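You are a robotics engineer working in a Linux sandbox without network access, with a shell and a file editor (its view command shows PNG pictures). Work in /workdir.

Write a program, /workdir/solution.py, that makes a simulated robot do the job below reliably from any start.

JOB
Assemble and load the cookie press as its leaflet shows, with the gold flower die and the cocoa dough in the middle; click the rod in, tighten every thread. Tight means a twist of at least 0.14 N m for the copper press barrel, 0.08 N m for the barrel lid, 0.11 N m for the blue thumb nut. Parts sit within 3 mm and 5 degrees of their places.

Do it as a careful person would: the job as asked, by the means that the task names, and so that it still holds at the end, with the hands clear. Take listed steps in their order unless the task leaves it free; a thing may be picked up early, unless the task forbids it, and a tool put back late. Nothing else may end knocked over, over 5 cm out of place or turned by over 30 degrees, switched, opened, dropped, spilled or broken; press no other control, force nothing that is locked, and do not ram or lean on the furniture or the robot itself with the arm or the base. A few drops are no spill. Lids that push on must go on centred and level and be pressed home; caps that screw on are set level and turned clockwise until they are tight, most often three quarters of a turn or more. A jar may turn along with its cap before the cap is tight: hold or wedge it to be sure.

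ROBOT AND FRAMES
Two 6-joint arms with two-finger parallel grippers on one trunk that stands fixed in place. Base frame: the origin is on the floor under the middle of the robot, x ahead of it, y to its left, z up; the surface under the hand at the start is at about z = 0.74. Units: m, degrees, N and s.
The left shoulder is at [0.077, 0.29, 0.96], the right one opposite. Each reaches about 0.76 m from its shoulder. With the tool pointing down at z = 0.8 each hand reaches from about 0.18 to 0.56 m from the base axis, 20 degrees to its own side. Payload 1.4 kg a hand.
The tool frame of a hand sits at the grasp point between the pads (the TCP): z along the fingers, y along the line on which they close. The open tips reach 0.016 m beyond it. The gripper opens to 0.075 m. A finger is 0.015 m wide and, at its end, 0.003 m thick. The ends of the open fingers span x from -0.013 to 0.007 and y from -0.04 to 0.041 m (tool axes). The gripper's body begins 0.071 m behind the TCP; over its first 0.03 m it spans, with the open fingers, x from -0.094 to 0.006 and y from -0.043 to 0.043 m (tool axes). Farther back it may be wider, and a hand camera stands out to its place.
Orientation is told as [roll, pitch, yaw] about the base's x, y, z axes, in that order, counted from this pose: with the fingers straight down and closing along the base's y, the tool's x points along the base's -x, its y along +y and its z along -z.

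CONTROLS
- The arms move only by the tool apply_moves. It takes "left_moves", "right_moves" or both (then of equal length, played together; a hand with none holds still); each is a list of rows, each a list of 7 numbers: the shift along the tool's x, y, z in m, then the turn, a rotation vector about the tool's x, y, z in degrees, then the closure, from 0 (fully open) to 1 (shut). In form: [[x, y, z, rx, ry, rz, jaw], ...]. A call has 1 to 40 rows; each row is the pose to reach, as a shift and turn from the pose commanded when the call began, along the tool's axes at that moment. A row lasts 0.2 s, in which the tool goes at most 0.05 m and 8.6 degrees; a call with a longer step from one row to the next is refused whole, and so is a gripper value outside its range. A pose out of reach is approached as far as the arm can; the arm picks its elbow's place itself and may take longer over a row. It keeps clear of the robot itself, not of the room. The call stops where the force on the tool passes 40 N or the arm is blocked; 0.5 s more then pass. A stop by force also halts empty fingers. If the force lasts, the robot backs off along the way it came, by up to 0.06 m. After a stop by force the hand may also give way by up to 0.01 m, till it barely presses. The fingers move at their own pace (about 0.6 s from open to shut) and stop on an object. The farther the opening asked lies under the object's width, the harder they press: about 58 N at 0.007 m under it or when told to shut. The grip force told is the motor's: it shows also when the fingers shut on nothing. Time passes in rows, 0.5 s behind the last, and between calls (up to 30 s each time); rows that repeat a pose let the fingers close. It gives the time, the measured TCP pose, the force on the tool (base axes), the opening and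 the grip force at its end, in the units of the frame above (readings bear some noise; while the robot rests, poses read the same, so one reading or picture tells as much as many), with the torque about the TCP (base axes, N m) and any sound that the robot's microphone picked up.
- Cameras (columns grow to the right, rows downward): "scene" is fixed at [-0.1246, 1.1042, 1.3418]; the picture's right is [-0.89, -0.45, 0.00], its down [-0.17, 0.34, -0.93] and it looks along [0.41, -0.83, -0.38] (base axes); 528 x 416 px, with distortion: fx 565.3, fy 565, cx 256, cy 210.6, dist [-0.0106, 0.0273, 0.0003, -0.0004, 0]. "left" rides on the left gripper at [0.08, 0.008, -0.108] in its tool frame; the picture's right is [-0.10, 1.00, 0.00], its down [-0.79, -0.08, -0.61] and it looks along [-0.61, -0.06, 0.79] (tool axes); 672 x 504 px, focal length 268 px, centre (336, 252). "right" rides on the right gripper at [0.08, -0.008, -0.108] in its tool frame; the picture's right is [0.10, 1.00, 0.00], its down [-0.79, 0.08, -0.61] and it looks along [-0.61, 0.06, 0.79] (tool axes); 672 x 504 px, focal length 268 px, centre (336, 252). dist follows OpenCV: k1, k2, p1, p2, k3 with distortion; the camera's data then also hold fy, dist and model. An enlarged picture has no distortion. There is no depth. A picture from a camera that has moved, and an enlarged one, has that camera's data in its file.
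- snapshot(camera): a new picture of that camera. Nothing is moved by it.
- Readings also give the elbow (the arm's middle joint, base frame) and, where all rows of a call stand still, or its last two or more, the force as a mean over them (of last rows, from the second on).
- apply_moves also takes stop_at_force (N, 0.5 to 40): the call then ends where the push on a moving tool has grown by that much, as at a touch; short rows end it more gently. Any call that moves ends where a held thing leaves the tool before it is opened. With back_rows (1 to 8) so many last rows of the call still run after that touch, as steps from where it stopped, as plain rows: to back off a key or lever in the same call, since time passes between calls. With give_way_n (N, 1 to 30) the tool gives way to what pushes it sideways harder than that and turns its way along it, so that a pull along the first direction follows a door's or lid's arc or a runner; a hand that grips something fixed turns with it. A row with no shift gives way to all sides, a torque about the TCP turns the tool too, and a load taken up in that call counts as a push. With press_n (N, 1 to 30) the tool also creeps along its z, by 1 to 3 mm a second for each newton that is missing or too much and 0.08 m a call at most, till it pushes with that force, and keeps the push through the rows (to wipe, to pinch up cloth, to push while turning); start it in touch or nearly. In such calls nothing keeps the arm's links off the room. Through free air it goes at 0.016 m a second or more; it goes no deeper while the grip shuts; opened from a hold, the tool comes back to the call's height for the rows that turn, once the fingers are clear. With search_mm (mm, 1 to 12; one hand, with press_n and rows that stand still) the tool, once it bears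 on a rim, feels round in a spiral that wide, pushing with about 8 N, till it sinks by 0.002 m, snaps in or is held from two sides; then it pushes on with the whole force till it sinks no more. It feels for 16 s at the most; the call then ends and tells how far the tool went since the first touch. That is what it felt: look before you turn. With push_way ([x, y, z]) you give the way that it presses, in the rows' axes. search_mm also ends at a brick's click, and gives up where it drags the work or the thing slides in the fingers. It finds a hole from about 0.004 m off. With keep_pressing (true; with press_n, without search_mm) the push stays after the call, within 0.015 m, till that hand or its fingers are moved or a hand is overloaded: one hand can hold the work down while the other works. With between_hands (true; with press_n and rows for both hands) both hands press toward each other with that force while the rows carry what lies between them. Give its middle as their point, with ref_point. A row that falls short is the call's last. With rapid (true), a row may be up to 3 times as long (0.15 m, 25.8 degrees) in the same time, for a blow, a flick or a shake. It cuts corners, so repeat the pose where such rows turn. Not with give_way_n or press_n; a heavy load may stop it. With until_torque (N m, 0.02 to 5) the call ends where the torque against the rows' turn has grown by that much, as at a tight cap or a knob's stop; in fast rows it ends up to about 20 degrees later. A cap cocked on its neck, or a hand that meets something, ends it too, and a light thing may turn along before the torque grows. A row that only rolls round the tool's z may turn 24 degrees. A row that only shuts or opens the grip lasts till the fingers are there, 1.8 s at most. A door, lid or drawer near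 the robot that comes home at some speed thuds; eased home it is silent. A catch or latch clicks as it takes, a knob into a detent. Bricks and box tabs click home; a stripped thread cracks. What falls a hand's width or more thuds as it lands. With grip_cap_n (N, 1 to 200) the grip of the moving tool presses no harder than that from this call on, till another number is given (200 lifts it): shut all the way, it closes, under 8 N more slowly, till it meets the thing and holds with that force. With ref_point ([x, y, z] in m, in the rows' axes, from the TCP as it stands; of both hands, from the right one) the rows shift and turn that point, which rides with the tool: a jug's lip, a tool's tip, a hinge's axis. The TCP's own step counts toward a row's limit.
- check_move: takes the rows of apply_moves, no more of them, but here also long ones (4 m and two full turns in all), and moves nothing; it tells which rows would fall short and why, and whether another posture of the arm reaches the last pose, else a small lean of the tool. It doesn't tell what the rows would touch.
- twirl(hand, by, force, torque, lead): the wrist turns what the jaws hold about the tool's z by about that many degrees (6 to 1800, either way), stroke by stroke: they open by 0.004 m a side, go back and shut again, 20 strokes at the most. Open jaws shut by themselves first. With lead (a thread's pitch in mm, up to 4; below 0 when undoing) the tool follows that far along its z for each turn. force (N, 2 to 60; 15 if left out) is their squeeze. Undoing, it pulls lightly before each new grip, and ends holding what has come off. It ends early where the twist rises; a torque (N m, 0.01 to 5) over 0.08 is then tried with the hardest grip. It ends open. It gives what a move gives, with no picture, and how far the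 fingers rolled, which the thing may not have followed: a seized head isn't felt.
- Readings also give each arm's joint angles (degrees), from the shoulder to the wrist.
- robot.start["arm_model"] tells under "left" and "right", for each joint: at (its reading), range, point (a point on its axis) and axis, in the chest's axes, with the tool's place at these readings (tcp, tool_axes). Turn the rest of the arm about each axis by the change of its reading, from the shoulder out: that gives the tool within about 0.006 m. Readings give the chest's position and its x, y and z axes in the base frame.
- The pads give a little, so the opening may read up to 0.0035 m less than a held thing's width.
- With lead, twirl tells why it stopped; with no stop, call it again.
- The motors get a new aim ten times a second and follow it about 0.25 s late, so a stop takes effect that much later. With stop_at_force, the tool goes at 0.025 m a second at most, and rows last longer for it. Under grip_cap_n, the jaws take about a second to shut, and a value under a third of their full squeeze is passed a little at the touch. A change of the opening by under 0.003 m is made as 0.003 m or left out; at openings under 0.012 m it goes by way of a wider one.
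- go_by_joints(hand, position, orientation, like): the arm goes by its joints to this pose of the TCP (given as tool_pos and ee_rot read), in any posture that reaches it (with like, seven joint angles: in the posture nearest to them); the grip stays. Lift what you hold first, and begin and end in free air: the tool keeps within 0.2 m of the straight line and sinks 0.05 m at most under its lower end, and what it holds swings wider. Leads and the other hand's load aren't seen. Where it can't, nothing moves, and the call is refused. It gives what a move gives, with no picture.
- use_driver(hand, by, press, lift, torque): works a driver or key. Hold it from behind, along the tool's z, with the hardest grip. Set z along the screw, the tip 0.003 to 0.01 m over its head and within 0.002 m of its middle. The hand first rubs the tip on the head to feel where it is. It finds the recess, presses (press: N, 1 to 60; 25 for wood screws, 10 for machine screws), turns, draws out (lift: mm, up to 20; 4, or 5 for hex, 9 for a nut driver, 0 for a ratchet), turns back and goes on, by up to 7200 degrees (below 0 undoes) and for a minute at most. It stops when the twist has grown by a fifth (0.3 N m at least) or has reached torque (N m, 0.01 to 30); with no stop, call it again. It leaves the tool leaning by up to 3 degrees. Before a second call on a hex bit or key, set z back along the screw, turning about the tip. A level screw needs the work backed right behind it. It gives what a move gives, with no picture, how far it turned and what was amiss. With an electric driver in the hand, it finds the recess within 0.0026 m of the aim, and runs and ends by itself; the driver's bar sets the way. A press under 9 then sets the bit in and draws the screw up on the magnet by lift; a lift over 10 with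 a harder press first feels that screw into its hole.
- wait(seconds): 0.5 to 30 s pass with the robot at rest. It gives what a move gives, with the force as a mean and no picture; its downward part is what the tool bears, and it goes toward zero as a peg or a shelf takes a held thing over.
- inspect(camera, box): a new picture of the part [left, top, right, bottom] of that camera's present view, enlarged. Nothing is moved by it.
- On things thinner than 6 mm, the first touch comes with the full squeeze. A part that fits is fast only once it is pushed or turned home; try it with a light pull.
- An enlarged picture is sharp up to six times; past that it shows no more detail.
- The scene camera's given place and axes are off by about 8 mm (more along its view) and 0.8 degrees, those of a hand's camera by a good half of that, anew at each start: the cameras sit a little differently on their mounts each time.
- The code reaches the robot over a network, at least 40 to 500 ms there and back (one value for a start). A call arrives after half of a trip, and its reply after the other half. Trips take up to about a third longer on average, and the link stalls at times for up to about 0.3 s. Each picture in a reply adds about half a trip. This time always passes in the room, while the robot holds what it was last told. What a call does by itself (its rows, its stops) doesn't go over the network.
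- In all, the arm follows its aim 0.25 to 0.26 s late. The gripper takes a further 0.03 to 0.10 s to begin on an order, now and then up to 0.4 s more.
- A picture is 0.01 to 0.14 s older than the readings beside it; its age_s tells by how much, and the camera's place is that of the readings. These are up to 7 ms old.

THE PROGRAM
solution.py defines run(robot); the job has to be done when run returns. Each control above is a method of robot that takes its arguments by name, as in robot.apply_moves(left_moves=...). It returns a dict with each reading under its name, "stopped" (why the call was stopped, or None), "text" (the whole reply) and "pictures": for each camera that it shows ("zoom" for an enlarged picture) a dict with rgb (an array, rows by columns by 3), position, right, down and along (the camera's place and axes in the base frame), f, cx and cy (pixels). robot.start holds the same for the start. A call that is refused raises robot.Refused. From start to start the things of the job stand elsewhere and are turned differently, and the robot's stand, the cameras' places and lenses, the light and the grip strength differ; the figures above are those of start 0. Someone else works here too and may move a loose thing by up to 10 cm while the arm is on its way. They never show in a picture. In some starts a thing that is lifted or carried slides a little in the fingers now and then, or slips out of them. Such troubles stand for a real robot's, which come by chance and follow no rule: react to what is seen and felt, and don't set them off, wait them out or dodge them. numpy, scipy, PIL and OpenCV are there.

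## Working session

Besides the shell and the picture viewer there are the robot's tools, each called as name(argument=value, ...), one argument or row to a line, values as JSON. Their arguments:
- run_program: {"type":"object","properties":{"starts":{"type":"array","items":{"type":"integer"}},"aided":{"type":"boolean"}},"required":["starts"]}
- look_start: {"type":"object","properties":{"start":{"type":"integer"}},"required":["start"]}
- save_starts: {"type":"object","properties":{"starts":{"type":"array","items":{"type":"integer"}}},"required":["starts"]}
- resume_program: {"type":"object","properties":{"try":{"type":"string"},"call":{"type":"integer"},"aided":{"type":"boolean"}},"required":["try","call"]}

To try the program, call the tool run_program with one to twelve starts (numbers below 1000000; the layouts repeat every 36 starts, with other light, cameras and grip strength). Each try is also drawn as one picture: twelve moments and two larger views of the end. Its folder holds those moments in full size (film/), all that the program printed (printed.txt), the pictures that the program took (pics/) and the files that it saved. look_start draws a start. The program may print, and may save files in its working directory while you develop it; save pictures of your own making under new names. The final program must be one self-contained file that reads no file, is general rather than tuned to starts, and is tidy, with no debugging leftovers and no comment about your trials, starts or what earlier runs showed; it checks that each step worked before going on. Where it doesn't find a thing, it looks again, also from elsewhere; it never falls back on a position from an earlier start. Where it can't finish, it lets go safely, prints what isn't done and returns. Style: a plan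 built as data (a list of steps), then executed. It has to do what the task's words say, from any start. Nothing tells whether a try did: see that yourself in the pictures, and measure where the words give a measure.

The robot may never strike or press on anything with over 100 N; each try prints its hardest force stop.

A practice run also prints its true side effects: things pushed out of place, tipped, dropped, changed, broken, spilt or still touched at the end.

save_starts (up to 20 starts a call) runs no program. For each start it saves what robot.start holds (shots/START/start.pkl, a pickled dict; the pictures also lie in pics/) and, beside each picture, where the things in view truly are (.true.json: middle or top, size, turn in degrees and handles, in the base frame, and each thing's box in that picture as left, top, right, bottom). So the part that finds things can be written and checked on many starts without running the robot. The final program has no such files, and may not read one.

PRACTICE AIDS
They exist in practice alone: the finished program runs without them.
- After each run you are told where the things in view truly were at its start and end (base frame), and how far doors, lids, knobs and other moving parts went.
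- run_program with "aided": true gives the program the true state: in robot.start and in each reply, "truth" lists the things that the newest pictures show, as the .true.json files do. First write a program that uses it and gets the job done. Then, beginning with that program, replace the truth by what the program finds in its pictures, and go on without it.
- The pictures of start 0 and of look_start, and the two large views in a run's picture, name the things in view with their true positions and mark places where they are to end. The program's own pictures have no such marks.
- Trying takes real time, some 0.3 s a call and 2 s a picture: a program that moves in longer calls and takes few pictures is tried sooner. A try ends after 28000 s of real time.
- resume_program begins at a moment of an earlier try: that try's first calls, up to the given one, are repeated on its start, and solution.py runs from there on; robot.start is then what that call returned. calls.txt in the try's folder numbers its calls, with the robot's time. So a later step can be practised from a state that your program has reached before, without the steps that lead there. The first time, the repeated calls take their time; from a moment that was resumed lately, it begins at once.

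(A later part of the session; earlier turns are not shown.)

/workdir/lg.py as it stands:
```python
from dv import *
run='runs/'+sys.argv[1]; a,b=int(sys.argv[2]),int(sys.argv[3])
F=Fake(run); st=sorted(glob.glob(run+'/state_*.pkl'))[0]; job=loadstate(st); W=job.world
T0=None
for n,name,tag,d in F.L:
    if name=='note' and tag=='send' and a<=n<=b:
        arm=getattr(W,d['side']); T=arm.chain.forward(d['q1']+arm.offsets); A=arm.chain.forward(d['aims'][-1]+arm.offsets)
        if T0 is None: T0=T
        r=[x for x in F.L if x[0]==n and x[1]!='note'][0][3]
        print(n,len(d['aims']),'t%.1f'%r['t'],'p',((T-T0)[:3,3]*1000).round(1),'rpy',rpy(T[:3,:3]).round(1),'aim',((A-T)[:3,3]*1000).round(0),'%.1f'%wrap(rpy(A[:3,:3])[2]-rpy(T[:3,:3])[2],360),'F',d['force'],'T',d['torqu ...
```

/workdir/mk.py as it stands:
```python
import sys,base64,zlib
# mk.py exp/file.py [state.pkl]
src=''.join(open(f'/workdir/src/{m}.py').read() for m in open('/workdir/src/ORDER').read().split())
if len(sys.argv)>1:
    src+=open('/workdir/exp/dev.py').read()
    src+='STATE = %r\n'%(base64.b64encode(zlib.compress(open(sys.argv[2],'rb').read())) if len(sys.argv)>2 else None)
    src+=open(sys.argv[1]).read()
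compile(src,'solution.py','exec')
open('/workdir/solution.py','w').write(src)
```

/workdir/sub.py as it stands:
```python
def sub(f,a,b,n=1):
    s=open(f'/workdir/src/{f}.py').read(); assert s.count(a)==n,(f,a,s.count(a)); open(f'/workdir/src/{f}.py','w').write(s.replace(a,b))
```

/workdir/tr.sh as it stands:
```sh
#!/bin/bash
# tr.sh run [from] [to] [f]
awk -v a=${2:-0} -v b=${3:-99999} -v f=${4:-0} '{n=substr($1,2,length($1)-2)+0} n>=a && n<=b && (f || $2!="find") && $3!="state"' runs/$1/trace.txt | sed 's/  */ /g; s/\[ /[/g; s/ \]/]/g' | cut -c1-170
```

```bash
cd /workdir && cat t141.py; cat exp/to11deep.py; cat k6.sh; for r in 135 57 137 141; do echo == $r; n=$(grep 'flick bottom' runs/127_start$r/trace.txt | sed 's/\[\([0-9]*\)\].*/\1/'); python3 lg.py 127_start$r $((n-3)) $((n+1)); done
```

```text
import glob,re,numpy as np,pickle
rows=[]
for f in sorted(glob.glob('runs/1[012]*/trace.txt')):
    s=open(f).read()
    if 'step 10' not in s or 'state 11' not in s or 'step 0' not in s: continue
    s=s[s.index('step 10'):s.index('state 11')]
    if '!!' in s: continue
    b=[float(x) for x in re.findall(r'flick bottom (\S+)',s)]
    if len(b)<3: continue
    def z(name):
        m=re.findall(r'find %s sup \S+ seen \S+ shift \[([^\]]*)\]'%name,s); return float(m[-1].split()[2])
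    T={}
    with open(f.replace('trace.txt','log.pkl'),'rb') as g:
        n0=int(re.findall(r'\[(\d+)\]   flick',s)[0])
        while True:
            try: n,name,tag,d=pickle.load(g)
            except EOFError: break
            if n>=n0: break
            if name=='note' and tag=='find' and d['T'] is not None: T[d['name']]=d['T']
    rows.append((f[5:-10],b[-1],13+.7*(len(b)-1),(T['foot'][2,3]-.74)*1000,(T['rod'][2,3]-.74-.1226)*1000,np.hypot(T['foot'][0,3]-.077,abs(T['foot'][1,3])-.3)*1000,'crash' in s))
A=np.array([r[1:] for r in rows],float); print(len(A),A.mean(0).round(2),A.std(0).round(2))
print(np.corrcoef(A[:,:5].T).round(2))
off=A[:,0]+A[:,1]
for name,X in dict(foot=A[:,[2]],rod=A[:,[3]],off=off[:,None],both=np.c_[A[:,2:4]],all=np.c_[A[:,2:5],off]).items():
    X=np.c_[X,np.ones(len(A))]; w=np.linalg.lstsq(X,A[:,0],rcond=None)[0]; print(name,w.round(2),(A[:,0]-X@w).std().round(2))
print(np.sort(A[:,0]))
TAP_DEPTHS = 0.0345, 0.0345
def run(robot):
    dev_run(robot, last=11)
#!/bin/bash
# k6.sh RUN SHAPE PRE POST SLEEP
(echo "SHAPE, PRE, POST, SLEEP = $2, $3, $4, $5"; cat exp/k6.tmpl) > exp/k6.py; python3 mk.py exp/k6.py runs/$1/state_10.pkl
== 135
429 1 t689.9 p [0. 0. 0.] rpy [-0.1 -0.8 -0.2] aim [2. 1. 4.] -0.1 F [ 2.3  0.2 -0.9] T [-0.03  0.04  0.  ] w37.7 
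430 1 t691.0 p [ 0.3 -0.4  1. ] rpy [-0.2 -1.  -0.3] aim [ 1. -0.  1.] 0.0 F [ 1.3 -0.4  0.5] T [ 0.    0.01 -0.02] w37.7 
431 6 t693.0 p [ 4.1 -1.8 33.9] rpy [-0.2 -1.9 -0.4] aim [-3.  1.  3.] 0.1 F [0.4 0.1 1.1] T [ 0.   -0.08 -0.02] w37.7 heard: snap, crash
== 57
509 2 t845.6 p [0. 0. 0.] rpy [  0.1  -0.4 -14.9] aim [-3.  1. -0.] 0.5 F [ 1.  -1.3  0.4] T [ 0.02  0.01 -0.02] w37.8 
510 1 t846.6 p [-1.7 -0.4 -1.3] rpy [ -0.2   0.5 -15. ] aim [-1.  1. -3.] -0.3 F [-1.5 -0.5 -0.1] T [ 0.01 -0.05  0.02] w37.8 
511 1 t847.7 p [-1.4 -0.6 -1.3] rpy [ -0.1   0.4 -15.1] aim [ 0.  1. -0.] 0.1 F [0.1 0.4 0.7] T [-0.03  0.   -0.01] w37.8 
512 6 t849.7 p [ 1.9 -1.9 38.6] rpy [ -0.1  -0.6 -15.1] aim [-3.  2. -5.] 0.1 F [ 0.  -0.3  0.9] T [-0.01 -0.14  0.01] w37.8 heard: snap, crash
== 137
446 1 t719.5 p [0. 0. 0.] rpy [-0.3  0.4  0.1] aim [-2. -2.  6.] -0.1 F [ 1.6 -0.6 -0.6] T [ 0.   -0.02 -0.02] w38.0 
447 1 t720.6 p [0.6 0.3 0.4] rpy [-0.4  0.   0.2] aim [-1. -2.  2.] -0.3 F [ 0.9 -0.3 -0.1] T [0.05 0.   0.02] w38.0 
448 6 t722.7 p [ 1.4 -3.6 31.8] rpy [-0.5 -0.8  0.1] aim [-1.  2.  6.] -0.2 F [-1.4 -0.1  0.6] T [ 0.02 -0.1  -0.01] w38.0 heard: snap
== 141
412 1 t724.0 p [0. 0. 0.] rpy [  0.2  -0.2 -14.9] aim [ 2. -0. -1.] 0.0 F [-0.1  0.3 -0.7] T [-0.03 -0.01  0.  ] w37.7 
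413 1 t725.2 p [-0.1 -0.5 -0.1] rpy [  0.1  -0.2 -14.9] aim [ 1. -0. -0.] 0.0 F [0.3 0.  0.3] T [ 0.01  0.   -0.01] w37.7 
414 6 t727.4 p [ 6.6 -3.  33.8] rpy [  0.1  -1.5 -15. ] aim [-6.  2.  1.] 0.1 F [-1.   0.5  0.5] T [-0.01 -0.1  -0.01] w37.7 heard: snap
```

```bash
cd /workdir && python3 - <<'E'
from sub import sub
sub('job','TAP_DEPTHS = 0.03, 0.031, 0.032, 0.033, 0.034','TAP_DEPTHS = 0.0285, 0.031, 0.033')
E
cp final_122.py solution.py; grep -n "state\|step\|!!" runs/127_start161/trace.txt | head -60; ./tr.sh 127_start161 255 305 | cut -c1-200 | head -90; ls runs/127_start161 | head -20; ls runs/127_start161/film
```

```text
1:[0] == step 0 survey table
2:[50] == state 01 t 108 real 127 s
3:[50] == step 1 stand foot
12:[71] == state 02 t 164 real 172 s
13:[71] == step 2 insert die
37:[113] == state 03 t 206 real 211 s
38:[113] == step 3 insert barrel
89:[173] == state 04 t 294 real 302 s
90:[173] == step 4 screw barrel
105:[244] == state 05 t 385 real 408 s
106:[244] == step 5 insert honey
134:[298] !! insert honey: the honey is not in its place
179:[399] !! insert honey: the honey is not where it was
180:[451] !! insert honey: the honey is not where a hand can get at it
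181:[460] !! insert honey: the honey is not where a hand can get at it
192:[472] !! insert honey: the honey is not where it was
193:[524] !! insert honey: the honey is not to be seen anywhere
194:[533] !! insert honey: the honey is not where a hand can get at it
205:[545] !! insert honey: the honey is not where it was
206:[598] !! insert honey: the honey is not to be seen anywhere
207:[607] !! insert honey: the honey is not where a hand can get at it
227:[608] !! Not done from insert honey
[259] take honey left cost 3.5 lean 10 w 38.5 f 2.8 grip err [2.54 0.29 -0.3] [-0.07 -0.5 -0.02]
[265] sight honey shift [-0.45 -0.5 0.88] at [3.12 0.34 141.2]
[271] sight honey shift [-0.16 -0.46 0.48] at [2.6 -0.01 138.98]
[276] sight honey shift [-0.11 -0.53 -0.16] at [2.54 0.1 139.56]
[284] lower from 143.2 to 126.2 reached 135.5 off [-0.45 -0.01] tilt 1.3 F [-1.2 2.2 -1.1]
[298] in_place honey False [-0. -0. 20.] tilt 0.2
[298] !! insert honey: the honey is not in its place
calls.txt
film
film.png
fit_053.jpg
fit_056.jpg
fit_061.jpg
fit_063.jpg
fit_071.jpg
fit_073.jpg
fit_076.jpg
fit_085.jpg
fit_086.jpg
fit_088.jpg
fit_089.jpg
fit_092.jpg
fit_095.jpg
fit_100.jpg
fit_109.jpg
fit_112.jpg
fit_113.jpg
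00_0s.png
01_45s.png
02_79s.png
03_155s.png
04_218s.png
05_317s.png
06_392s.png
07_547s.png
08_756s.png
09_993s.png
10_1108s.png
11_1263s.png
```

```bash
cd /workdir && cat src/hands.py src/parts.py
```

```text
# --- Handling a part --------------------------------------------------------------------------------------------------

# How far a thing may be from where it is expected: along and about three axes.
ON_TABLE = np.array([0.004, 0.004, 0.002, 0.004, 0.004, 0.004])
NEARBY = np.array([0.0015, 0.0015, 0.0015, 0.004, 0.004, 0.004])
UNDER_HAND = np.array([0.0015, 0.0015, 0.0006, 0.001, 0.001, 0.001])
PERCHED = np.array([0.002, 0.002, 0.003, 0.03, 0.03, 0.004])
LEANING = np.array([0.0015, 0.0015, 0.001, 0.015, 0.015, 0.3])
ASKEW = np.array([0.004, 0.004, 0.005, 0.15, 0.15, 0.05])
IN_HAND = np.array([0.002, 0.0006, 0.002, 0.012, 0.03, 0.01])
SLIPPED = np.array([0.008, 0.002, 0.008, 0.03, 0.15, 0.03])
SWUNG = np.array([0.0015, 0.0015, 0.002, 0.01, 0.01, 0.1])
PAD = np.array([0, 0, 0.012])


def upright(T, position):
    return pose(position, rot(swing(T[:3, 2], UP)) @ T[:3, :3])


def tilt(T):
    return math.degrees(math.acos(min(T[2, 2], 1)))


def fingertips(tools):
    """The height of the fingers' lowest corner at tool poses."""
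    return carried(tools, FINGER[:4] / 1000)[..., 2].min(-1)


def overhang(tools):
    """How far the hand has to stay above tool poses, lest the fingers touch the table first."""
    return np.clip(TABLE + 0.002 - fingertips(tools), 0, 0.012)


class Hands:
    """Looking closely, taking, carrying, setting down and turning."""

    def __init__(self, world):
        self.world = world

    def close_up(self, arm, thing, margin):
        corners = thing.corners(self.world.pose_of(thing))
        return arm.picture(corners + margin * unit(corners - corners.mean(0)))

    def spot(self, arm, thing, spread=ON_TABLE, least=0.4):
        """Measure where a thing stands. A lying barrel is also tried end for end, and any loose part as leaning."""
        guesses, fits = [thing.T], []
        if thing.name == "handle" or tilt(thing.T) > 45:
            spread = np.r_[spread[:5], 12 * spread[5]]
        if thing.name == "barrel" and tilt(thing.T) > 45:
            guesses.append(turned(thing.T, math.pi * UP, thing.middle()))
        for wider in (1, 2.5):
            picture = self.close_up(arm, thing, 2.5 * wider * spread[0])
            widened = spread * [wider, wider, 1, 1, 1, 1]
            fits += [self.world.find(picture, thing, widened, guess=guess) for guess in guesses]
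            fit = best_of(fits)
            if fit and fit.support > 0.6:
                break
        else:
            fit = thing not in self.world.pressed and self.leaning(picture, thing) or fit
        if fit is None or fit.support < least:
            raise Lost(thing, "where it was")
        if thing.name == "foot":
            # From afar a picture tells the distance less well than the table's height does.
            sight = fit.T[:3, 3] - picture.T[:3, 3]
            fit.T[:3, 3] += (TABLE - fit.T[2, 3]) * sight / sight[2] / (1 + 0.12 / (sight @ sight))
        self.world.move(thing, fit.T)

    def leaning(self, picture, thing):
        """Fit a part that has come to lean on something. Gives only a good fit."""
        guesses = [turned(thing.T, 0.4 * heading(angle), thing.middle()) for angle in range(0, 360, 45)]
        guesses = [shifted(T, (thing.corners()[:, 2].min() - thing.corners(T)[:, 2].min()) * UP) for T in guesses]
        fit = best_of(self.world.find(picture, thing, ASKEW, guess=T, count=2) for T in guesses)
        return fit if fit and fit.support > 0.72 else None

    def holds(self, arm):
        return arm.spans(PARTS[arm.held.name].width, 0.006)

    def feel(self, arm, margin=0.008):
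        """Measure how the held part lies in the fingers; gives the picture.

        Only the picture tells whether a brittle part is still there."""
        thing, brittle = arm.held, PARTS[arm.held.name].force is None
        if not self.holds(arm):
            raise Lost(thing, "in the fingers")
        picture = self.close_up(arm, thing, margin)
        fit = self.world.find(picture, thing, IN_HAND, arm.tool[:3, :3])
        if fit is None or fit.support < (0.65 if brittle else 0.5):
            fit = best_of([fit, self.world.find(picture, thing, SLIPPED, arm.tool[:3, :3], count=8)])
        near = fit and np.linalg.norm(thing.middle(fit.T) - thing.middle()) < 0.016
        if fit and fit.support > (0.25 if near else 1 if brittle else 0.6):
            thing.grip = inv(arm.tool) @ fit.T
        elif brittle:
            raise Lost(thing, "in the fingers")
        if thing.name == "rod":
            self.feel_rod(arm, picture)
        return picture

    def feel_rod(self, arm, picture):
        """Note if the held rod has slid along its length.

        Its shaft looks the same then, but is smooth only up to three sharp steps."""
        rod, drops = arm.held, np.arange(-0.008, 0.042, 0.0005)
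        T = inv(picture.T) @ self.world.pose_of(rod)
        front = unit(inv(T)[:3, 3] * [1, 1, 0])

        def sharpness(radius, height):
            points = [radius * front + side * np.cross(UP, front) + np.outer(height + end - drops, UP)
                      for end in (-0.0006, 0.0006) for side in (-0.0012, 0, 0.0012)]
            colours = picture.sample(picture.smooth(), picture.project(apply(T, np.array(points)))) + 15
            step = np.linalg.norm(np.log(colours[:3].mean(0) / colours[3:].mean(0)), axis=-1)
            return step / (step + 0.5)

        steps = np.array([2 * sharpness(0.005, 0.0719), sharpness(0.004, 0.082), sharpness(0.0023, 0.094)])
        shaft = np.max([sharpness(0.005, height) for height in np.arange(0.045, 0.07, 0.001)], 0)
        score = (steps + 2 * ndimage.maximum_filter1d(steps, 5)).sum(0) / 3 - 2 * shaft
        if score.max() > 1.2 and abs(drops[score.argmax()]) > 0.002:
            rod.grip = rod.grip @ pose(-drops[score.argmax()] * UP)
            fit = self.world.find(picture, rod, IN_HAND * 0.5, arm.tool[:3, :3], count=1)
            rod.grip = inv(arm.tool) @ fit.T if fit else rod.grip

    def upside_down(self, arm):
        """Whether the floor of the held die is uppermost, to judge by the height at which its holes show."""
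        picture = self.feel(arm)
        T, spread = inv(picture.T) @ self.world.pose_of(arm.held), [0.0003] * 3 + [0.002, 0.002, 0.2]
        low, high = [best_of(locate(picture, [(HOLES, at)], T @ turn, T, spread, count=1) for turn in TURNS[:4])
                     for at in (np.eye(4), pose(0.0049 * UP))]
        return bool(high) and high.merit > max(0.45, low.merit if low else 0)

    def find_press(self, picture, T, spread):
        """Fit the press with its foot near T. Through a held barrel, the die's holes show best."""
        world, press = self.world, self.world.press()
        fits = [world.find(picture, press, spread, guess=T, count=2)]
        if picture.arm.held.name == "barrel":
            press.body = [(HOLES, pose(PARTS["die"].rest * UP))]
            fits += [world.find(picture, press, [*spread[:5], 0.2], guess=T @ turn, count=1) for turn in TURNS[:4]]
        return best_of(fit for fit in fits if fit and fit.seen > 0.03)

    def sight(self, arm):
        """Measure the held part and the press under it in one picture. Gives how far off the press was thought.

        Under the nut there shows little but the handle, whose play makes it no guide."""
        foot = self.world.pressed[0]
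        fit = self.find_press(self.feel(arm, 0.018), foot.T, UNDER_HAND)
        if fit and fit.support < 0.25 and fit.seen > 0.1:
            raise Lost(foot, "under the hand")
        if fit is None or fit.support < 0.55 or arm.held.name == "nut":
            return np.zeros(3)
        level = (arm.held.T - foot.T)[2, 3] * UP
        shift = apply(fit.T, level) - apply(foot.T, level)
        self.world.move(foot, shifted(foot.T, shift))
        return shift

    def approach(self, arm, goal, rise, opening=None):
        """Go to a pose that much above the goal, with the other hand out of the way."""
        if not self.world.other(arm).anchored:
            self.world.park(self.world.other(arm))
        if opening:
            arm.open_on_the_way(opening)
        self.world.travel(arm, shifted(goal, rise * UP))

    def rise(self, arm, height):
        """Go straight up, or as steeply as the arm's reach allows."""
        inward = unit((arm.base - arm.tool[:3, 3]) * [1, 1, 0])
        slopes = (1, 0), (0.8, 0), (1, 0.15), (1, 0.3), (1, -0.3), (1, 0.6), (1, 1), (0.5, 0)
        goals = np.array([shifted(arm.tool, height * (up * UP + back * inward)) for up, back in slopes])
        arm.slide(goals[np.argmax(np.minimum(arm.chain.solve(goals)[1], 0.015))], speed=0.012)

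    def shut(self, arm, thing, force):
        """Close the fingers on a part; gives its pose in the hand."""
        part = PARTS[thing.name]
        if force:
            arm.set_jaw(0, force)
        else:
            arm.pinch(part.width)
        if not (arm.spans(part.width, 0.004) or arm.rest().spans(part.width, 0.004)):
            arm.set_jaw(opening_for(thing))
            raise Lost(thing, "between the fingers")
        grip = inv(arm.tool) @ thing.T
        return shifted(grip, [0, -apply(grip, apply(inv(grip), PAD) * UP)[1], 0])

    def take(self, thing, move):
        """Take a part and lift it clear."""
        arm, part = move.arm, PARTS[thing.name]
        self.approach(arm, move.start @ move.grasp, part.rise, opening_for(thing))
        planned = inv(thing.T) @ move.start
        for spread in (ON_TABLE, NEARBY):
            before, place = thing.T, thing.middle()
            try:
                self.spot(arm, thing, np.maximum(spread, PERCHED) if self.world.on_press(thing.middle()) else spread)
            except Lost:
                if spread is ON_TABLE:
                    raise
            if gap(before, thing.T)[1] > 25 or abs(tilt(before) - tilt(thing.T)) > 10:
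                raise Trouble(f"the {thing.name} lies another way than was thought")
            if np.linalg.norm(thing.middle() - place) > 0.01:
                raise Trouble(f"the {thing.name} lies elsewhere than was thought")
            arm.slide(thing.T @ planned @ move.grasp, within=0.0009, point=PAD)
        thing.T = thing.T @ planned
        arm.relax()
        arm.slide(thing.T @ move.grasp, within=0.0022, point=PAD, rise=0.8)
        thing.grip, arm.held = self.shut(arm, thing, part.force), thing
        self.rise(arm, part.rise)
        height = self.world.pose_of(thing)[2, 3]
        self.feel(arm)
        sunk = height - self.world.pose_of(thing)[2, 3]
        if sunk > 0.008:
            self.rise(arm, sunk)

    def bring(self, arm, T, within=None):
        """Take the held part straight to a pose."""
        arm.slide(T @ inv(arm.held.grip), within, arm.held.grip[:3, 3])

    def lower(self, arm, start, end, step):
        """Take the held part down in steps until it bears on something. Joints that hardly have to move stay still."""
        thing, forces = arm.held, [arm.force[2]]
        offset = arm.q - arm.line(start @ inv(thing.grip))[-1]
        for share in np.linspace(0, 1, int((start[2, 3] - end[2, 3]) / step + 0.5) + 1)[1:]:
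            goal = between(start, end, share)
            q = arm.line(goal @ inv(thing.grip))[-1] + offset
            arm.follow([np.where(np.abs(q - arm.q) > SLACK, q, arm.q)], 0.003, learn=False)
            arm.expect_free()
            height = self.world.pose_of(thing)[2, 3]
            lag, felt = height - goal[2, 3], arm.force[2] - np.median(forces)
            if lag > 0.007 or height < start[2, 3] - 0.002 and (lag > 0.004 or lag + felt / 1000 > 0.0045):
                break
            forces.append(arm.force[2])
        arm.relax()

    def let_go(self, arm, opening):
        thing = arm.held
        self.world.pose_of(thing)
        arm.set_jaw(opening)
        arm.held = thing.grip = None

    def set_down(self, arm, T):
        """Put the held part on the table."""
        thing, part = arm.held, PARTS[arm.held.name]
        self.approach(arm, T @ inv(thing.grip), part.rise)
        if part.force:
            self.feel(arm)
        above = shifted(T, (0.006 + overhang(T @ inv(thing.grip))) * UP)
        self.bring(arm, above, 0.002)
        self.lower(arm, above, shifted(above, -0.015 * UP), 0.003)
        self.let_go(arm, part.opening)
        thing.T = pose([*thing.T[:2, 3], T[2, 3]], T[:3, :3])
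        self.rise(arm, part.rise)
        self.spot(arm, thing)

    def take_over(self, taker, grasp):
        """Take a part out of the other hand, coming along the fingers."""
        giver = self.world.other(taker)
        thing, part, away = giver.held, PARTS[giver.held.name], pose([0, 0, -HOLD_WAY])
        taker.open_on_the_way(part.opening)
        self.world.travel(taker, self.world.pose_of(thing) @ grasp @ away)
        try:
            for back, spread in ((0.025, 0.006), (0.008, 0.002), (0, 0.001)):
                fit = self.world.find(self.close_up(taker, thing, 0.02), thing, [spread] * 3 + [6 * spread] * 3)
                if fit is None or fit.support < 0.45:
                    raise Trouble(f"the {thing.name} does not show in the other hand")
                thing.grip = inv(giver.tool) @ fit.T
                taker.slide(fit.T @ grasp @ pose([0, 0, -back]), within=0.0009 + back / 10, point=PAD, rise=1)
            self.world.pose_of(thing)
            thing.grip = self.shut(taker, thing, part.force)
            giver.held, taker.held = None, thing
            giver.set_jaw(part.opening)
        finally:
            empty = giver if taker.held else taker
            empty.slide(empty.tool @ away)

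    def lead(self, arm, handle, yaw):
        """Measure by how many degrees the handle on the press has come round clockwise past a yaw."""
        picture = self.close_up(arm, handle, 0.01)
        fits = [self.world.find(picture, handle, SWUNG, guess=T, count=1) for T in spun(handle.T, range(-18, 19, 6))]
        fit = max(filter(None, fits), key=lambda fit: fit.support, default=None)
        if fit is None or fit.support < 0.35:
            raise Lost(handle, "on the rod")
        handle.T = upright(fit.T, handle.T[:3, 3])
        return wrap(yaw - azimuth(handle.T[:3, 0]), 180)

    def push_round(self, arm, handle, yaw):
        """Push the handle, whose end lies between the fingers, to a yaw with the wrist's last joint alone."""
        for _ in range(12):
            miss = self.lead(arm, handle, yaw)
            if abs(miss) < 1:
                return
            arm.follow([arm.q + np.radians([0, 0, 0, 0, 0, arm.sign * np.clip(miss, -12, 12)])], 0.02, steady=True)
            arm.expect_free()
        raise Trouble("the handle does not turn")

    def turn_to(self, arm, thing, yaw):
        """Swing the open hand round a part on the press to a yaw and shut it. Gives the part's pose in the hand."""
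        grasp, point = THREADS[thing.name].grasp, thing.T[:3, 3]
        outward = azimuth(point - arm.base)
        now = outward + wrap(rpy(arm.tool[:3, :3])[2] - outward, 360)
        if abs(now - yaw) > 5:
            path = spun(pose(point), np.linspace(now, yaw, int(abs(now - yaw) / 3) + 2)[1:]) @ grasp
            arm.follow(arm.chain.solve(path)[0], 0.06, steady=True, rapid=True)
            arm.expect_free()
        self.spot(arm, thing, NEARBY, 0.3)
        thing.T = spun(pose(thing.T[:3, 3]), [yaw])[0]
        arm.slide(thing.T @ grasp, within=0.0012, point=PAD)
        return self.shut(arm, thing, THREADS[thing.name].force)

    def twist(self, arm, thing, grip, angles, push, limit, watch=None):
        """Turn a part clockwise to each of the angles, pushing the harder the more it resists; watch gets each twist.

        Gives the twist if that passed the limit or the press began to shift, else None."""
        start, pitch = thing.T, THREADS[thing.name].pitch

        def path(a, b):
            angles = np.linspace(a, b, int(abs(b - a) / 3) + 2)[1:]
            parts = [shifted(T, -pitch * angle / 360 * UP) for T, angle in zip(spun(start, -angles), angles)]
            return arm.chain.solve(np.array(parts) @ inv(grip))[0]

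        gone, twist, ended = 0.0, 0.0, False
        if push:
            arm.follow(path(0, 0), 0.02, steady=True, push=push)
        for angle in angles:
            push = min(push * (1.15 if twist > 0.6 * limit else 1), 26)
            arm.follow(path(gone, angle), 0.03 if push else 0.05, steady=True, push=push, rapid=not push)
            arm.expect_free()
            gone, twist, now = angle, arm.torque[2], arm.tool @ grip
            if twist > limit:
                twist = (twist + arm.rest().torque[2]) / 2
            if watch:
                watch(twist)
            ended = twist > limit or np.linalg.norm((now - start)[:2, 3]) > 0.005 or tilt(now) > 3
            if ended:
                break
        gone -= wrap(math.degrees(angle_about(UP, start[:3, 0], now[:3, 0])) + gone, 360)
        if push or ended:
            arm.follow(path(gone, gone), 0.02, steady=True, push=push / 2)
        thing.T, thing.screwed = shifted(start, -pitch * gone / 360 * UP), thing.screwed + gone
        return twist if ended else None


# --- How each part is handled -----------------------------------------------------------------------------------------

SPINS = np.arange(0, 360, 15)
TURNS = spun(np.eye(4), SPINS)
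LEANS = -10, 0, 10, 20, 27, 34, 40, 45, 50


def top_grasps(tip, leans):
    """Tool poses in an upright part's frame, with the lowest corner of the fingers at the height tip."""
    grasps = []
    for lean in leans:
        axes = hand_axes(0, -lean)
        pad = np.array([0.001 + 0.003 * math.sin(math.radians(lean)), 0, 0.012])
        grasps.append(pose([*-(axes @ pad)[:2], tip - (FINGER[:4] @ axes[2]).min() / 1000], axes))
    return np.array(grasps)


def wall_grasps(leans, ahead):
    """Tool poses across the barrel's wall, as high as collar and palm allow, with its axis ahead of the TCP."""
    pad = spatial.ConvexHull(FINGER[:, [0, 2]] / 1000).equations
    collar = np.array([(x, 0, 0.099) for x in np.linspace(-0.011, 0.011, 5)])
    grasps = []
    for lean in leans:
        for flip in (0, math.pi):
            axes = hand_axes(0, -lean) @ rot(flip * UP)
            for height in (0.072, 0.064, 0.056, 0.048):
                grasp = pose(height * UP - ahead * axes[:, 2], axes)
                beside = (apply(inv(grasp), collar)[:, [0, 2]] @ pad[:, :2].T + pad[:, 2]).max(1).min()
                if beside > 0.004 and apply(inv(grasp), BARREL.corners)[:, 2].min() > -0.06:
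                    grasps.append(grasp)
                    break
    return np.array(grasps)


class Part:
    """How a part is handled. Lengths are given in mm, and heights are those of its bottom in the press.

    width, tip, force: where and how hard the fingers hold it (no force: it is brittle).
    lean: how far the hand may lean at the press.
    view: from how far ahead, aside and above the hand looks at the press.
    entry, release, rest: where the part is lined up, between which heights it is let go, and where it comes to lie.
    rise: how far it is lifted to be clear of its place."""

    def __init__(self, shapes, width, tip, force, lean=0, view=(0, 0, 0), entry=0, release=(0, 0), rest=0, rise=30,
                 grasps=None):
        self.shapes, self.force = shapes, force
        self.width, self.tip, self.entry, self.rest, self.rise = np.array([width, tip, entry, rest, rise]) / 1000
        self.view, self.release = np.array(view) / 1000, np.array(release) / 1000
        self.opening = min(self.width + 0.016, 0.075)
        self.grasps = top_grasps(self.tip, LEANS) if grasps is None else grasps
        self.fit = np.degrees(np.arccos(-self.grasps[:, 2, 2])) < lean + 0.5
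        self.turns, self.dislike = np.array([TURNS] * len(self.grasps)), np.zeros((len(self.grasps), 1))


class Dough(Part):
    """A brittle part. Off its side it is taken with the hand leaning far over; if need be, by its other end."""

    def __init__(self):
        super().__init__([DOUGH], 39, 16, None, 34, (0, 50, 0), 141, (124, 131),
                         grasps=top_grasps(0.016, (-44, -39) + LEANS + (54,)))
        over = pose(0.0294 * UP, rot([math.pi, 0, 0]))
        self.turns = np.concatenate([self.turns, over @ self.turns], 1)
        self.dislike = np.repeat([0, 20], len(TURNS))


class Tube(Part):
    """A part that is taken across its wall; with the ends of the fingers only where the hand cannot get nearer."""

    def __init__(self, *arguments):
        full, shallow = wall_grasps(range(30, 141, 10), 0.001), wall_grasps((70, 90, 110), 0.009)
        super().__init__(*arguments, np.vstack([full, shallow]))
        self.dislike[len(full):] = 5


class Bar(Part):
    """A part that is not round. It can be taken by an end too, and swings into line as the fingers close on it."""

    def __init__(self, *arguments):
        super().__init__(*arguments)
        pivots = [np.eye(4)] * len(self.grasps) + [pose([-0.028, 0, 0])] * 4
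        self.grasps = np.array(pivots) @ np.vstack([self.grasps, self.grasps[-4:]])
        self.fit = np.r_[self.fit, [False] * 4]
        angles = np.arange(-45, 46, 15)
        ends = spun(np.eye(4), (0, 180))
        self.turns = np.array([[end @ turn @ inv(at) for end in ends for turn in spun(at, angles)] for at in pivots])
        self.dislike = np.tile(np.abs(angles), 2) / 10


class Thread:
    """A thread: pitch and seat of its part (mm), turns, and the grasp, grip, push and twist that tighten it."""

    def __init__(self, pitch, seat, turns, tip, lean, force, push, twist):
        self.pitch, self.seat, self.turns = pitch / 1000, seat / 1000, turns
        self.force, self.push, self.twist = force, push, twist
        self.grasp = top_grasps(tip / 1000, [lean])[0]


PARTS = {
    "foot": Part([FOOT], 57, 19, 30),
    "die": Part([DIE], 47, 2.5, 20, 20, (0, 60, 0), 36.5, (30.5, 35), 17),
    "barrel": Tube([BARREL], 48, 103.5, FULL_GRIP, 62, (0, 75, 12), 36.5, (25, 34.5), 30, 50),
    "honey": Dough(),
    "cocoa": Dough(),
    "piston": Part([PISTON], 18, 15, 25, 20, (0, 50, 0), 141, (120, 130), 108.2),
    "rod": Part([SHAFT, SQUARE, STUD], 10, 45, FULL_GRIP, 50, (0, 15, 30), 138, (123, 128.5), 121, 50),
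    "lid": Part([LID], 56.4, 7, 30, 27, (40, 0, 0), 204, (126, 135), 131),
    "handle": Bar([HANDLE], 20, 4, 30, 27, (0, 28, 0), 216.5, (194, 198.5), 191),
    "nut": Part([NUT], 25.4, 5, 25, 27, (28, 0, 0), 216.5, (206, 212), 209.7),
}
THREADS = {
    "barrel": Thread(3, 23.8, 2, 103.5, 0, 40, 12, 0.25),
    "lid": Thread(3, 124.5, 2, 5, -10, 40, 12, 0.2),
    "nut": Thread(1, 203.5, 6, 5, 0, 35, 0, 0.25),
}
LOOSE = "barrel", "piston", "lid", "handle", "nut"
STANDS = {"plate": [PLATE], "rod holder": [ROD_HOLDER], "die holder": [DIE_HOLDER], "other die": [DIE],
          "shelf": [SHELF]}
SHAPES = {**STANDS, **{name: part.shapes for name, part in PARTS.items()}}
# What may overlap what, seen from above, and how high above the table it then stands.
BEDS = {"honey": {"plate": 0.0037}, "cocoa": {"plate": 0.0037}, "die": {"die holder": 0.02},
        "die holder": {"die": 0, "other die": 0}, "plate": {"honey": 0, "cocoa": 0}, "rod holder": {"rod": 0}}
WHOLE_PRESS = [Turned([(0, 0), (40, 0), (29, 16), (29, 147), (0, 147)], [], []),
               Turned([(0, 0), (12, 0), (12, 215), (0, 215)], [], [])]
```

```bash
cd /workdir && sed -n 106,182p runs/127_start161/trace.txt | cut -c1-170; python3 lg.py 127_start161 276 298; ls runs/127_start161/fit_2[6-9]*.jpg runs/127_start161/fit_3*.jpg | tr '\n' ' '; cat fm.py
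```

```text
[244] == step 5 insert honey
[246]   find honey sup 0.77 seen 156 shift [ 0.13 -4.62  2.78] turn [ 0.14 -0.08 -0.  ]
[248]   find honey sup 0.79 seen 154 shift [ 0.06 -0.08  0.4 ] turn [ 0.12  0.02 -0.  ]
[259]   find honey sup 0.83 seen 147 shift [-1.08  1.04  2.03] turn [ 0.35  0.42 -0.05]
[259]   take honey left cost 3.5 lean 10 w 38.5 f 2.8 grip err [ 2.54  0.29 -0.3 ] [-0.07 -0.5  -0.02]
[261]   find honey sup 0.81 seen 148 shift [-0.16  0.09  0.27] turn [ 0.11  0.23 -0.04]
[262]   find foot sup 0.92 seen 930 shift [ 0.94 -0.53  0.58] turn [ 0.08  0.11 -0.  ]
[265]   find honey sup 0.87 seen 146 shift [-0.21  0.22  0.27] turn [-0.19  0.77 -0.01]
[265]   find press sup 0.93 seen 273 shift [-0.5  -0.56  0.88] turn [-0.02  0.02  0.  ]
[265]   sight honey shift [-0.45 -0.5   0.88] at [  3.12   0.34 141.2 ]
[271]   find honey sup 0.84 seen 145 shift [ 0.07  0.01 -0.09] turn [-0.3   0.04  0.  ]
[271]   find press sup 0.94 seen 277 shift [-0.24 -0.55  0.47] turn [-0.04  0.03  0.  ]
[271]   sight honey shift [-0.16 -0.46  0.48] at [  2.6   -0.01 138.98]
[276]   find honey sup 0.87 seen 146 shift [-0.05  0.01  0.07] turn [0.09 0.13 0.01]
[276]   find press sup 0.94 seen 276 shift [-0.12 -0.56 -0.16] turn [-0.01  0.    0.  ]
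[276]   sight honey shift [-0.11 -0.53 -0.16] at [  2.54   0.1  139.56]
[284]   lower from 143.2 to 126.2 reached 135.5 off [-0.45 -0.01] tilt 1.3 F [-1.2  2.2 -1.1]
[285]   find honey sup 0.69 seen 144 shift [ 2.35 -1.3  -1.02] turn [-1.95 -4.66 -0.02]
[288]   find foot sup 0.70 seen 361 shift [-1.07  2.66  0.18] turn [-0.19  0.    0.  ]
[289]   find honey sup 0.00 seen 111 shift [-0.17  0.16 -0.11] turn [-0.01 -0.01  0.  ]
[290]   find honey sup 0.00 seen 111 shift [ 0.26  0.1  -0.01] turn [-0.  0. -0.]
[292]   find foot sup 0.63 seen 426 shift [ 0.   -0.06  1.53] turn [-0.03  0.02 -0.  ]
[293]   find honey sup 0.00 seen 111 shift [-0.5  -0.32  0.05] turn [ 0.04 -0.07  0.  ]
[294]   find honey sup 0.00 seen 111 shift [-1.35 -0.58  0.08] turn [ 0.01 -0.03  0.  ]
[296]   find foot sup 0.62 seen 390 shift [-1.12 -2.61  0.96] turn [ 0.13 -0.12  0.  ]
[297]   find honey sup 0.01 seen 73 shift [-1.04 -0.29 -0.18] turn [ 0.04 -0.12  0.  ]
[298]   find honey sup 0.01 seen 154 shift [-0.85  0.26 -0.08] turn [-0.   -0.02  0.  ]
[298]   in_place honey False [-0. -0. 20.] tilt 0.2
[298] !! insert honey: the honey is not in its place
[300]   find foot sup 0.65 seen 415 shift [1.61 2.78 1.66] turn [-0.08 -0.01  0.  ]
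[301]   find honey sup 0.00 seen 155 shift [0.1  0.04 0.03] turn [-0.02 -0.01 -0.  ]
[302]   find honey sup 0.10 seen 70 shift [-9.87  1.6   0.66] turn [-0.03 -0.17  0.  ]
[304]   find foot sup 0.67 seen 392 shift [-0.48 -0.18  1.06] turn [-0.04  0.1  -0.  ]
[305]   find honey sup 0.00 seen 154 shift [ 0.12  0.13 -0.  ] turn [-0.02  0.04  0.  ]
[306]   find honey sup 0.12 seen 66 shift [-9.48  4.68  0.6 ] turn [-0.07 -0.17  0.  ]
[308]   find foot sup 0.63 seen 389 shift [-1.21 -2.64  0.91] turn [ 0.09 -0.11  0.  ]
[309]   find honey sup 0.01 seen 111 shift [-0.27  0.41 -0.09] turn [-0.05 -0.02 -0.  ]
[310]   find honey sup 0.12 seen 67 shift [-2.41 10.64  1.14] turn [-0.19 -0.08 -0.  ]
[310]   in_place honey False [-0. -0. 20.] tilt 0.2
[339]   find honey sup 0.60 seen 106 shift [-6.8   5.14  0.51] turn [-0.    0.02 -5.44]
[340]   find honey sup 0.57 seen 116 shift [18.93  4.31  1.74] turn [-0.   -0.03 -5.66]
[340]   find honey sup 0.45 seen 108 shift [-1.51  3.69  4.45] turn [-0.73 -0.24 -4.68]
[340]   find honey sup 0.25 seen 81 shift [0.82 4.28 4.87] turn [-7.56  6.96 -1.97]
[340]   find honey sup 0.45 seen 91 shift [-0.89  4.86  2.19] turn [-0.82 16.    1.19]
[340]   find honey sup 0.24 seen 94 shift [-0.83  3.3   4.62] turn [-3.3   2.15 -1.69]
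[340]   find honey sup 0.39 seen 113 shift [1.91 2.83 2.94] turn [-2.6  -2.22 -4.2 ]
[340]   find honey sup 0.37 seen 110 shift [2.01 3.95 4.1 ] turn [ 9.68  1.48 -3.8 ]
[340]   find honey sup 0.34 seen 109 shift [-0.7   3.95  2.79] turn [ 6.57 11.39 -1.83]
[340]   find honey sup 0.45 seen 82 shift [ 0.33  6.73 -9.64] turn [ 5.2   0.73 -5.32]
[350]   find honey sup 0.18 seen 91 shift [ 0.34 -3.45  1.99] turn [-0.    0.03 -3.04]
[351]   find honey sup 0.51 seen 94 shift [ 0.57  5.9  -4.22] turn [0.   0.04 0.25]
[351]   find honey sup 0.58 seen 51 shift [ -2.83   3.49 -12.27] turn [ -5.08 -21.65   6.41]
[351]   find honey sup 0.58 seen 36 shift [ -1.16   5.35 -12.09] turn [ 0.37 -6.22  0.01]
[351]   find honey sup 0.39 seen 69 shift [ 6.27  8.54 -4.68] turn [-6.39  4.07  2.06]
[351]   find honey sup 0.50 seen 46 shift [  0.7    3.47 -14.49] turn [-16.96  24.05   1.79]
[351]   find honey sup 0.65 seen 82 shift [ 0.62  4.47 -9.52] turn [-0.57  6.96 -1.44]
[351]   find honey sup 0.58 seen 69 shift [ 2.25  5.18 -9.29] turn [-5.83 -7.16 -0.33]
[351]   find honey sup 0.58 seen 66 shift [  1.6    5.11 -11.35] turn [-9.59 -1.99  0.36]
[351]   find honey sup 0.60 seen 88 shift [ 0.61  0.21 13.21] turn [-1.99 -3.65 -0.84]
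[381]   find honey sup 0.22 seen 61 shift [-1.22  0.24 -2.26] turn [ 0.07 -0.33  0.05]
[381]   find honey sup 0.53 seen 106 shift [-9.12  2.26 -8.41] turn [-1.39  2.25 -1.55]
[382]   take honey left cost 12.5 lean 53 w 36.7 f 0.1 grip err [  5.97   3.73 -12.71] [ 4.12 -1.53 -0.82]
[395]   lower from 6.0 to -9.0 reached 16.5 off [-1.72 -1.59] tilt 2.6 F [-1.8  1.   8.8]
[398]   find honey sup 0.03 seen 136 shift [ 6.34 -2.1   0.37] turn [ 0.01 -0.   -0.  ]
[399]   find honey sup 0.04 seen 128 shift [ 8.01 -4.41 -0.11] turn [ 0.02 -0.03  0.  ]
[399]   find honey sup 0.14 seen 149 shift [ 0.2   6.82 -0.04] turn [11.9   3.13  1.68]
[399]   find honey sup 0.04 seen 114 shift [7.21 6.26 1.45] turn [ 5.68 -3.27 -0.27]
[399]   find honey sup 0.03 seen 126 shift [6.49 4.71 1.72] turn [-4.1   1.79  0.19]
[399]   find honey sup 0.03 seen 129 shift [ 6.83  1.31 -0.19] turn [-3.15 -0.07  0.1 ]
[399]   find honey sup 0.02 seen 123 shift [7.36 2.21 2.77] turn [-0.76  5.2  -0.4 ]
[399]   find honey sup 0.01 seen 115 shift [4.91 1.26 0.47] turn [-1.73  0.29 -0.08]
[399]   find honey sup 0.03 seen 126 shift [6.73 1.87 1.29] turn [ 1.93 -2.96  0.09]
[399]   find honey sup 0.08 seen 119 shift [8.66 2.26 4.72] turn [ 1.77 -2.09  0.22]
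[399] !! insert honey: the honey is not where it was
[451] !! insert honey: the honey is not where a hand can get at it
[460] !! insert honey: the honey is not where a hand can get at it
[471]   find honey sup 0.11 seen 145 shift [ 6.58  3.09 -1.27] turn [ 0.    0.   -0.61]
277 1 t420.6 p [0. 0. 0.] rpy [  0.5 -10.1 -30. ] aim [ 1. -3.  7.] -0.1 F [-2.   0.9 -2.9] T [-0.03 -0.04  0.03] w38.5 
278 1 t421.4 p [-0.1 -0.7 -0.1] rpy [  0.5 -10.2 -30.1] aim [ 1. -3.  4.] -0.1 F [ 0.3  0.2 -0.1] T [-0.03  0.02 -0.03] w38.5 
279 1 t422.3 p [-0.1 -0.9 -0.2] rpy [  0.5 -10.2 -30.1] aim [ 2. -2.  4.] 0.1 F [ 1.8  0.5 -0.5] T [ 0.02  0.03 -0.03] w38.5 
280 3 t423.5 p [ 1.7 -1.9 -2.1] rpy [  0.5 -10.7 -30.2] aim [-1. -0. -3.] -0.0 F [ 2.  -0.6  0.3] T [-0.01 -0.01 -0.02] w38.5 
281 4 t424.9 p [ 1.8 -2.  -4.9] rpy [  0.5 -10.6 -30.2] aim [-1. -0. -3.] -0.1 F [0.2 0.5 0.8] T [0.02 0.05 0.01] w38.5 
282 4 t426.4 p [ 0.5 -1.3 -6.9] rpy [  0.5 -10.3 -30.2] aim [-0. -1. -4.] -0.1 F [0.4 0.2 1.5] T [0.02 0.02 0.04] w38.5 
283 4 t427.8 p [-0.5 -1.  -8.8] rpy [  0.5 -10.1 -30.2] aim [ 1. -1. -5.] -0.1 F [0.4 0.4 2.3] T [ 0.02  0.02 -0.03] w38.5 
284 1 t428.6 p [-0.5 -1.  -8.4] rpy [  0.6 -10.1 -30.2] aim [ 2. -2.  3.] -0.1 F [-1.2  2.2 -1.1] T [-0.02  0.   -0.03] w38.5 
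286 2 t430.1 p [-0.5 -1.  -8.3] rpy [  0.5 -10.1 -30.2] aim [ 2. -2.  3.] -0.1 F [-0.63  0.94 -0.78] T [ 0.    0.02 -0.02] w60.4 
287 10 t432.7 p [65.9 -0.1 -0.6] rpy [-0.3 -0.9  1.2] aim [ 1.  1. -1.] 0.7 F [-1.7  0.  -0.7] T [ 0.03 -0.01 -0.01] w74.5 
291 2 t434.5 p [64.8  4.5  0. ] rpy [-0.1 -0.2  1.8] aim [-2.  1.  3.] 0.4 F [-0.9 -0.3 -0.8] T [ 0.02 -0.02 -0.03] w74.5 
295 17 t439.3 p [ 32.7 -55.6  -2.8] rpy [  0.   -0.3 -58.1] aim [-1. -2.  4.] -0.3 F [-0.3  0.4 -0.2] T [0.03 0.   0.02] w74.5 
runs/127_start161/fit_261.jpg runs/127_start161/fit_262.jpg runs/127_start161/fit_265.jpg runs/127_start161/fit_271.jpg runs/127_start161/fit_276.jpg runs/127_start161/fit_285.jpg runs/127_start161/fit_288.jpg runs/127_start161/fit_289.jpg runs/127_start161/fit_290.jpg runs/127_start161/fit_292.jpg runs/127_start161/fit_293.jpg runs/127_start161/fit_294.jpg runs/127_start161/fit_296.jpg runs/127_start161/fit_297.jpg runs/127_start161/fit_298.jpg runs/127_start161/fit_300.jpg runs/127_start161/fit_301.jpg runs/127_start161/fit_302.jpg runs/127_start161/fit_304.jpg runs/127_start161/fit_305.jpg runs/127_start161/fit_306.jpg runs/127_start161/fit_308.jpg runs/127_start161/fit_309.jpg runs/127_start161/fit_310.jpg runs/127_start161/fit_339.jpg runs/127_start161/fit_340.jpg runs/127_start161/fit_350.jpg runs/127_start161/fit_351.jpg runs/127_start161/fit_381.jpg runs/127_start161/fit_398.jpg runs/127_start161/fit_399.jpg import sys,glob
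from PIL import Image
run=sys.argv[1]; ims=[]
for a in sys.argv[2:]:
    f=glob.glob(f'runs/{run}/fit_{int(a):03d}.jpg')+glob.glob(f'runs/{run}/pics/{int(a):03d}_*.png') if not a.startswith('p') else glob.glob(f'runs/{run}/pics/{int(a[1:]):03d}_*.png')
    ims.append(Image.open(f[0]).convert('RGB').resize((672,504)))
c=2 if len(ims)<=4 else 3; r=(len(ims)+c-1)//c; c=min(c,len(ims))
M=Image.new('RGB',(672*c,504*r))
for k,i in enumerate(ims): M.paste(i,(k%c*672,k//c*504))
if c==3: M=M.resize((1500,int(M.height*1500/M.width)))
M.save('v/a.png')
```

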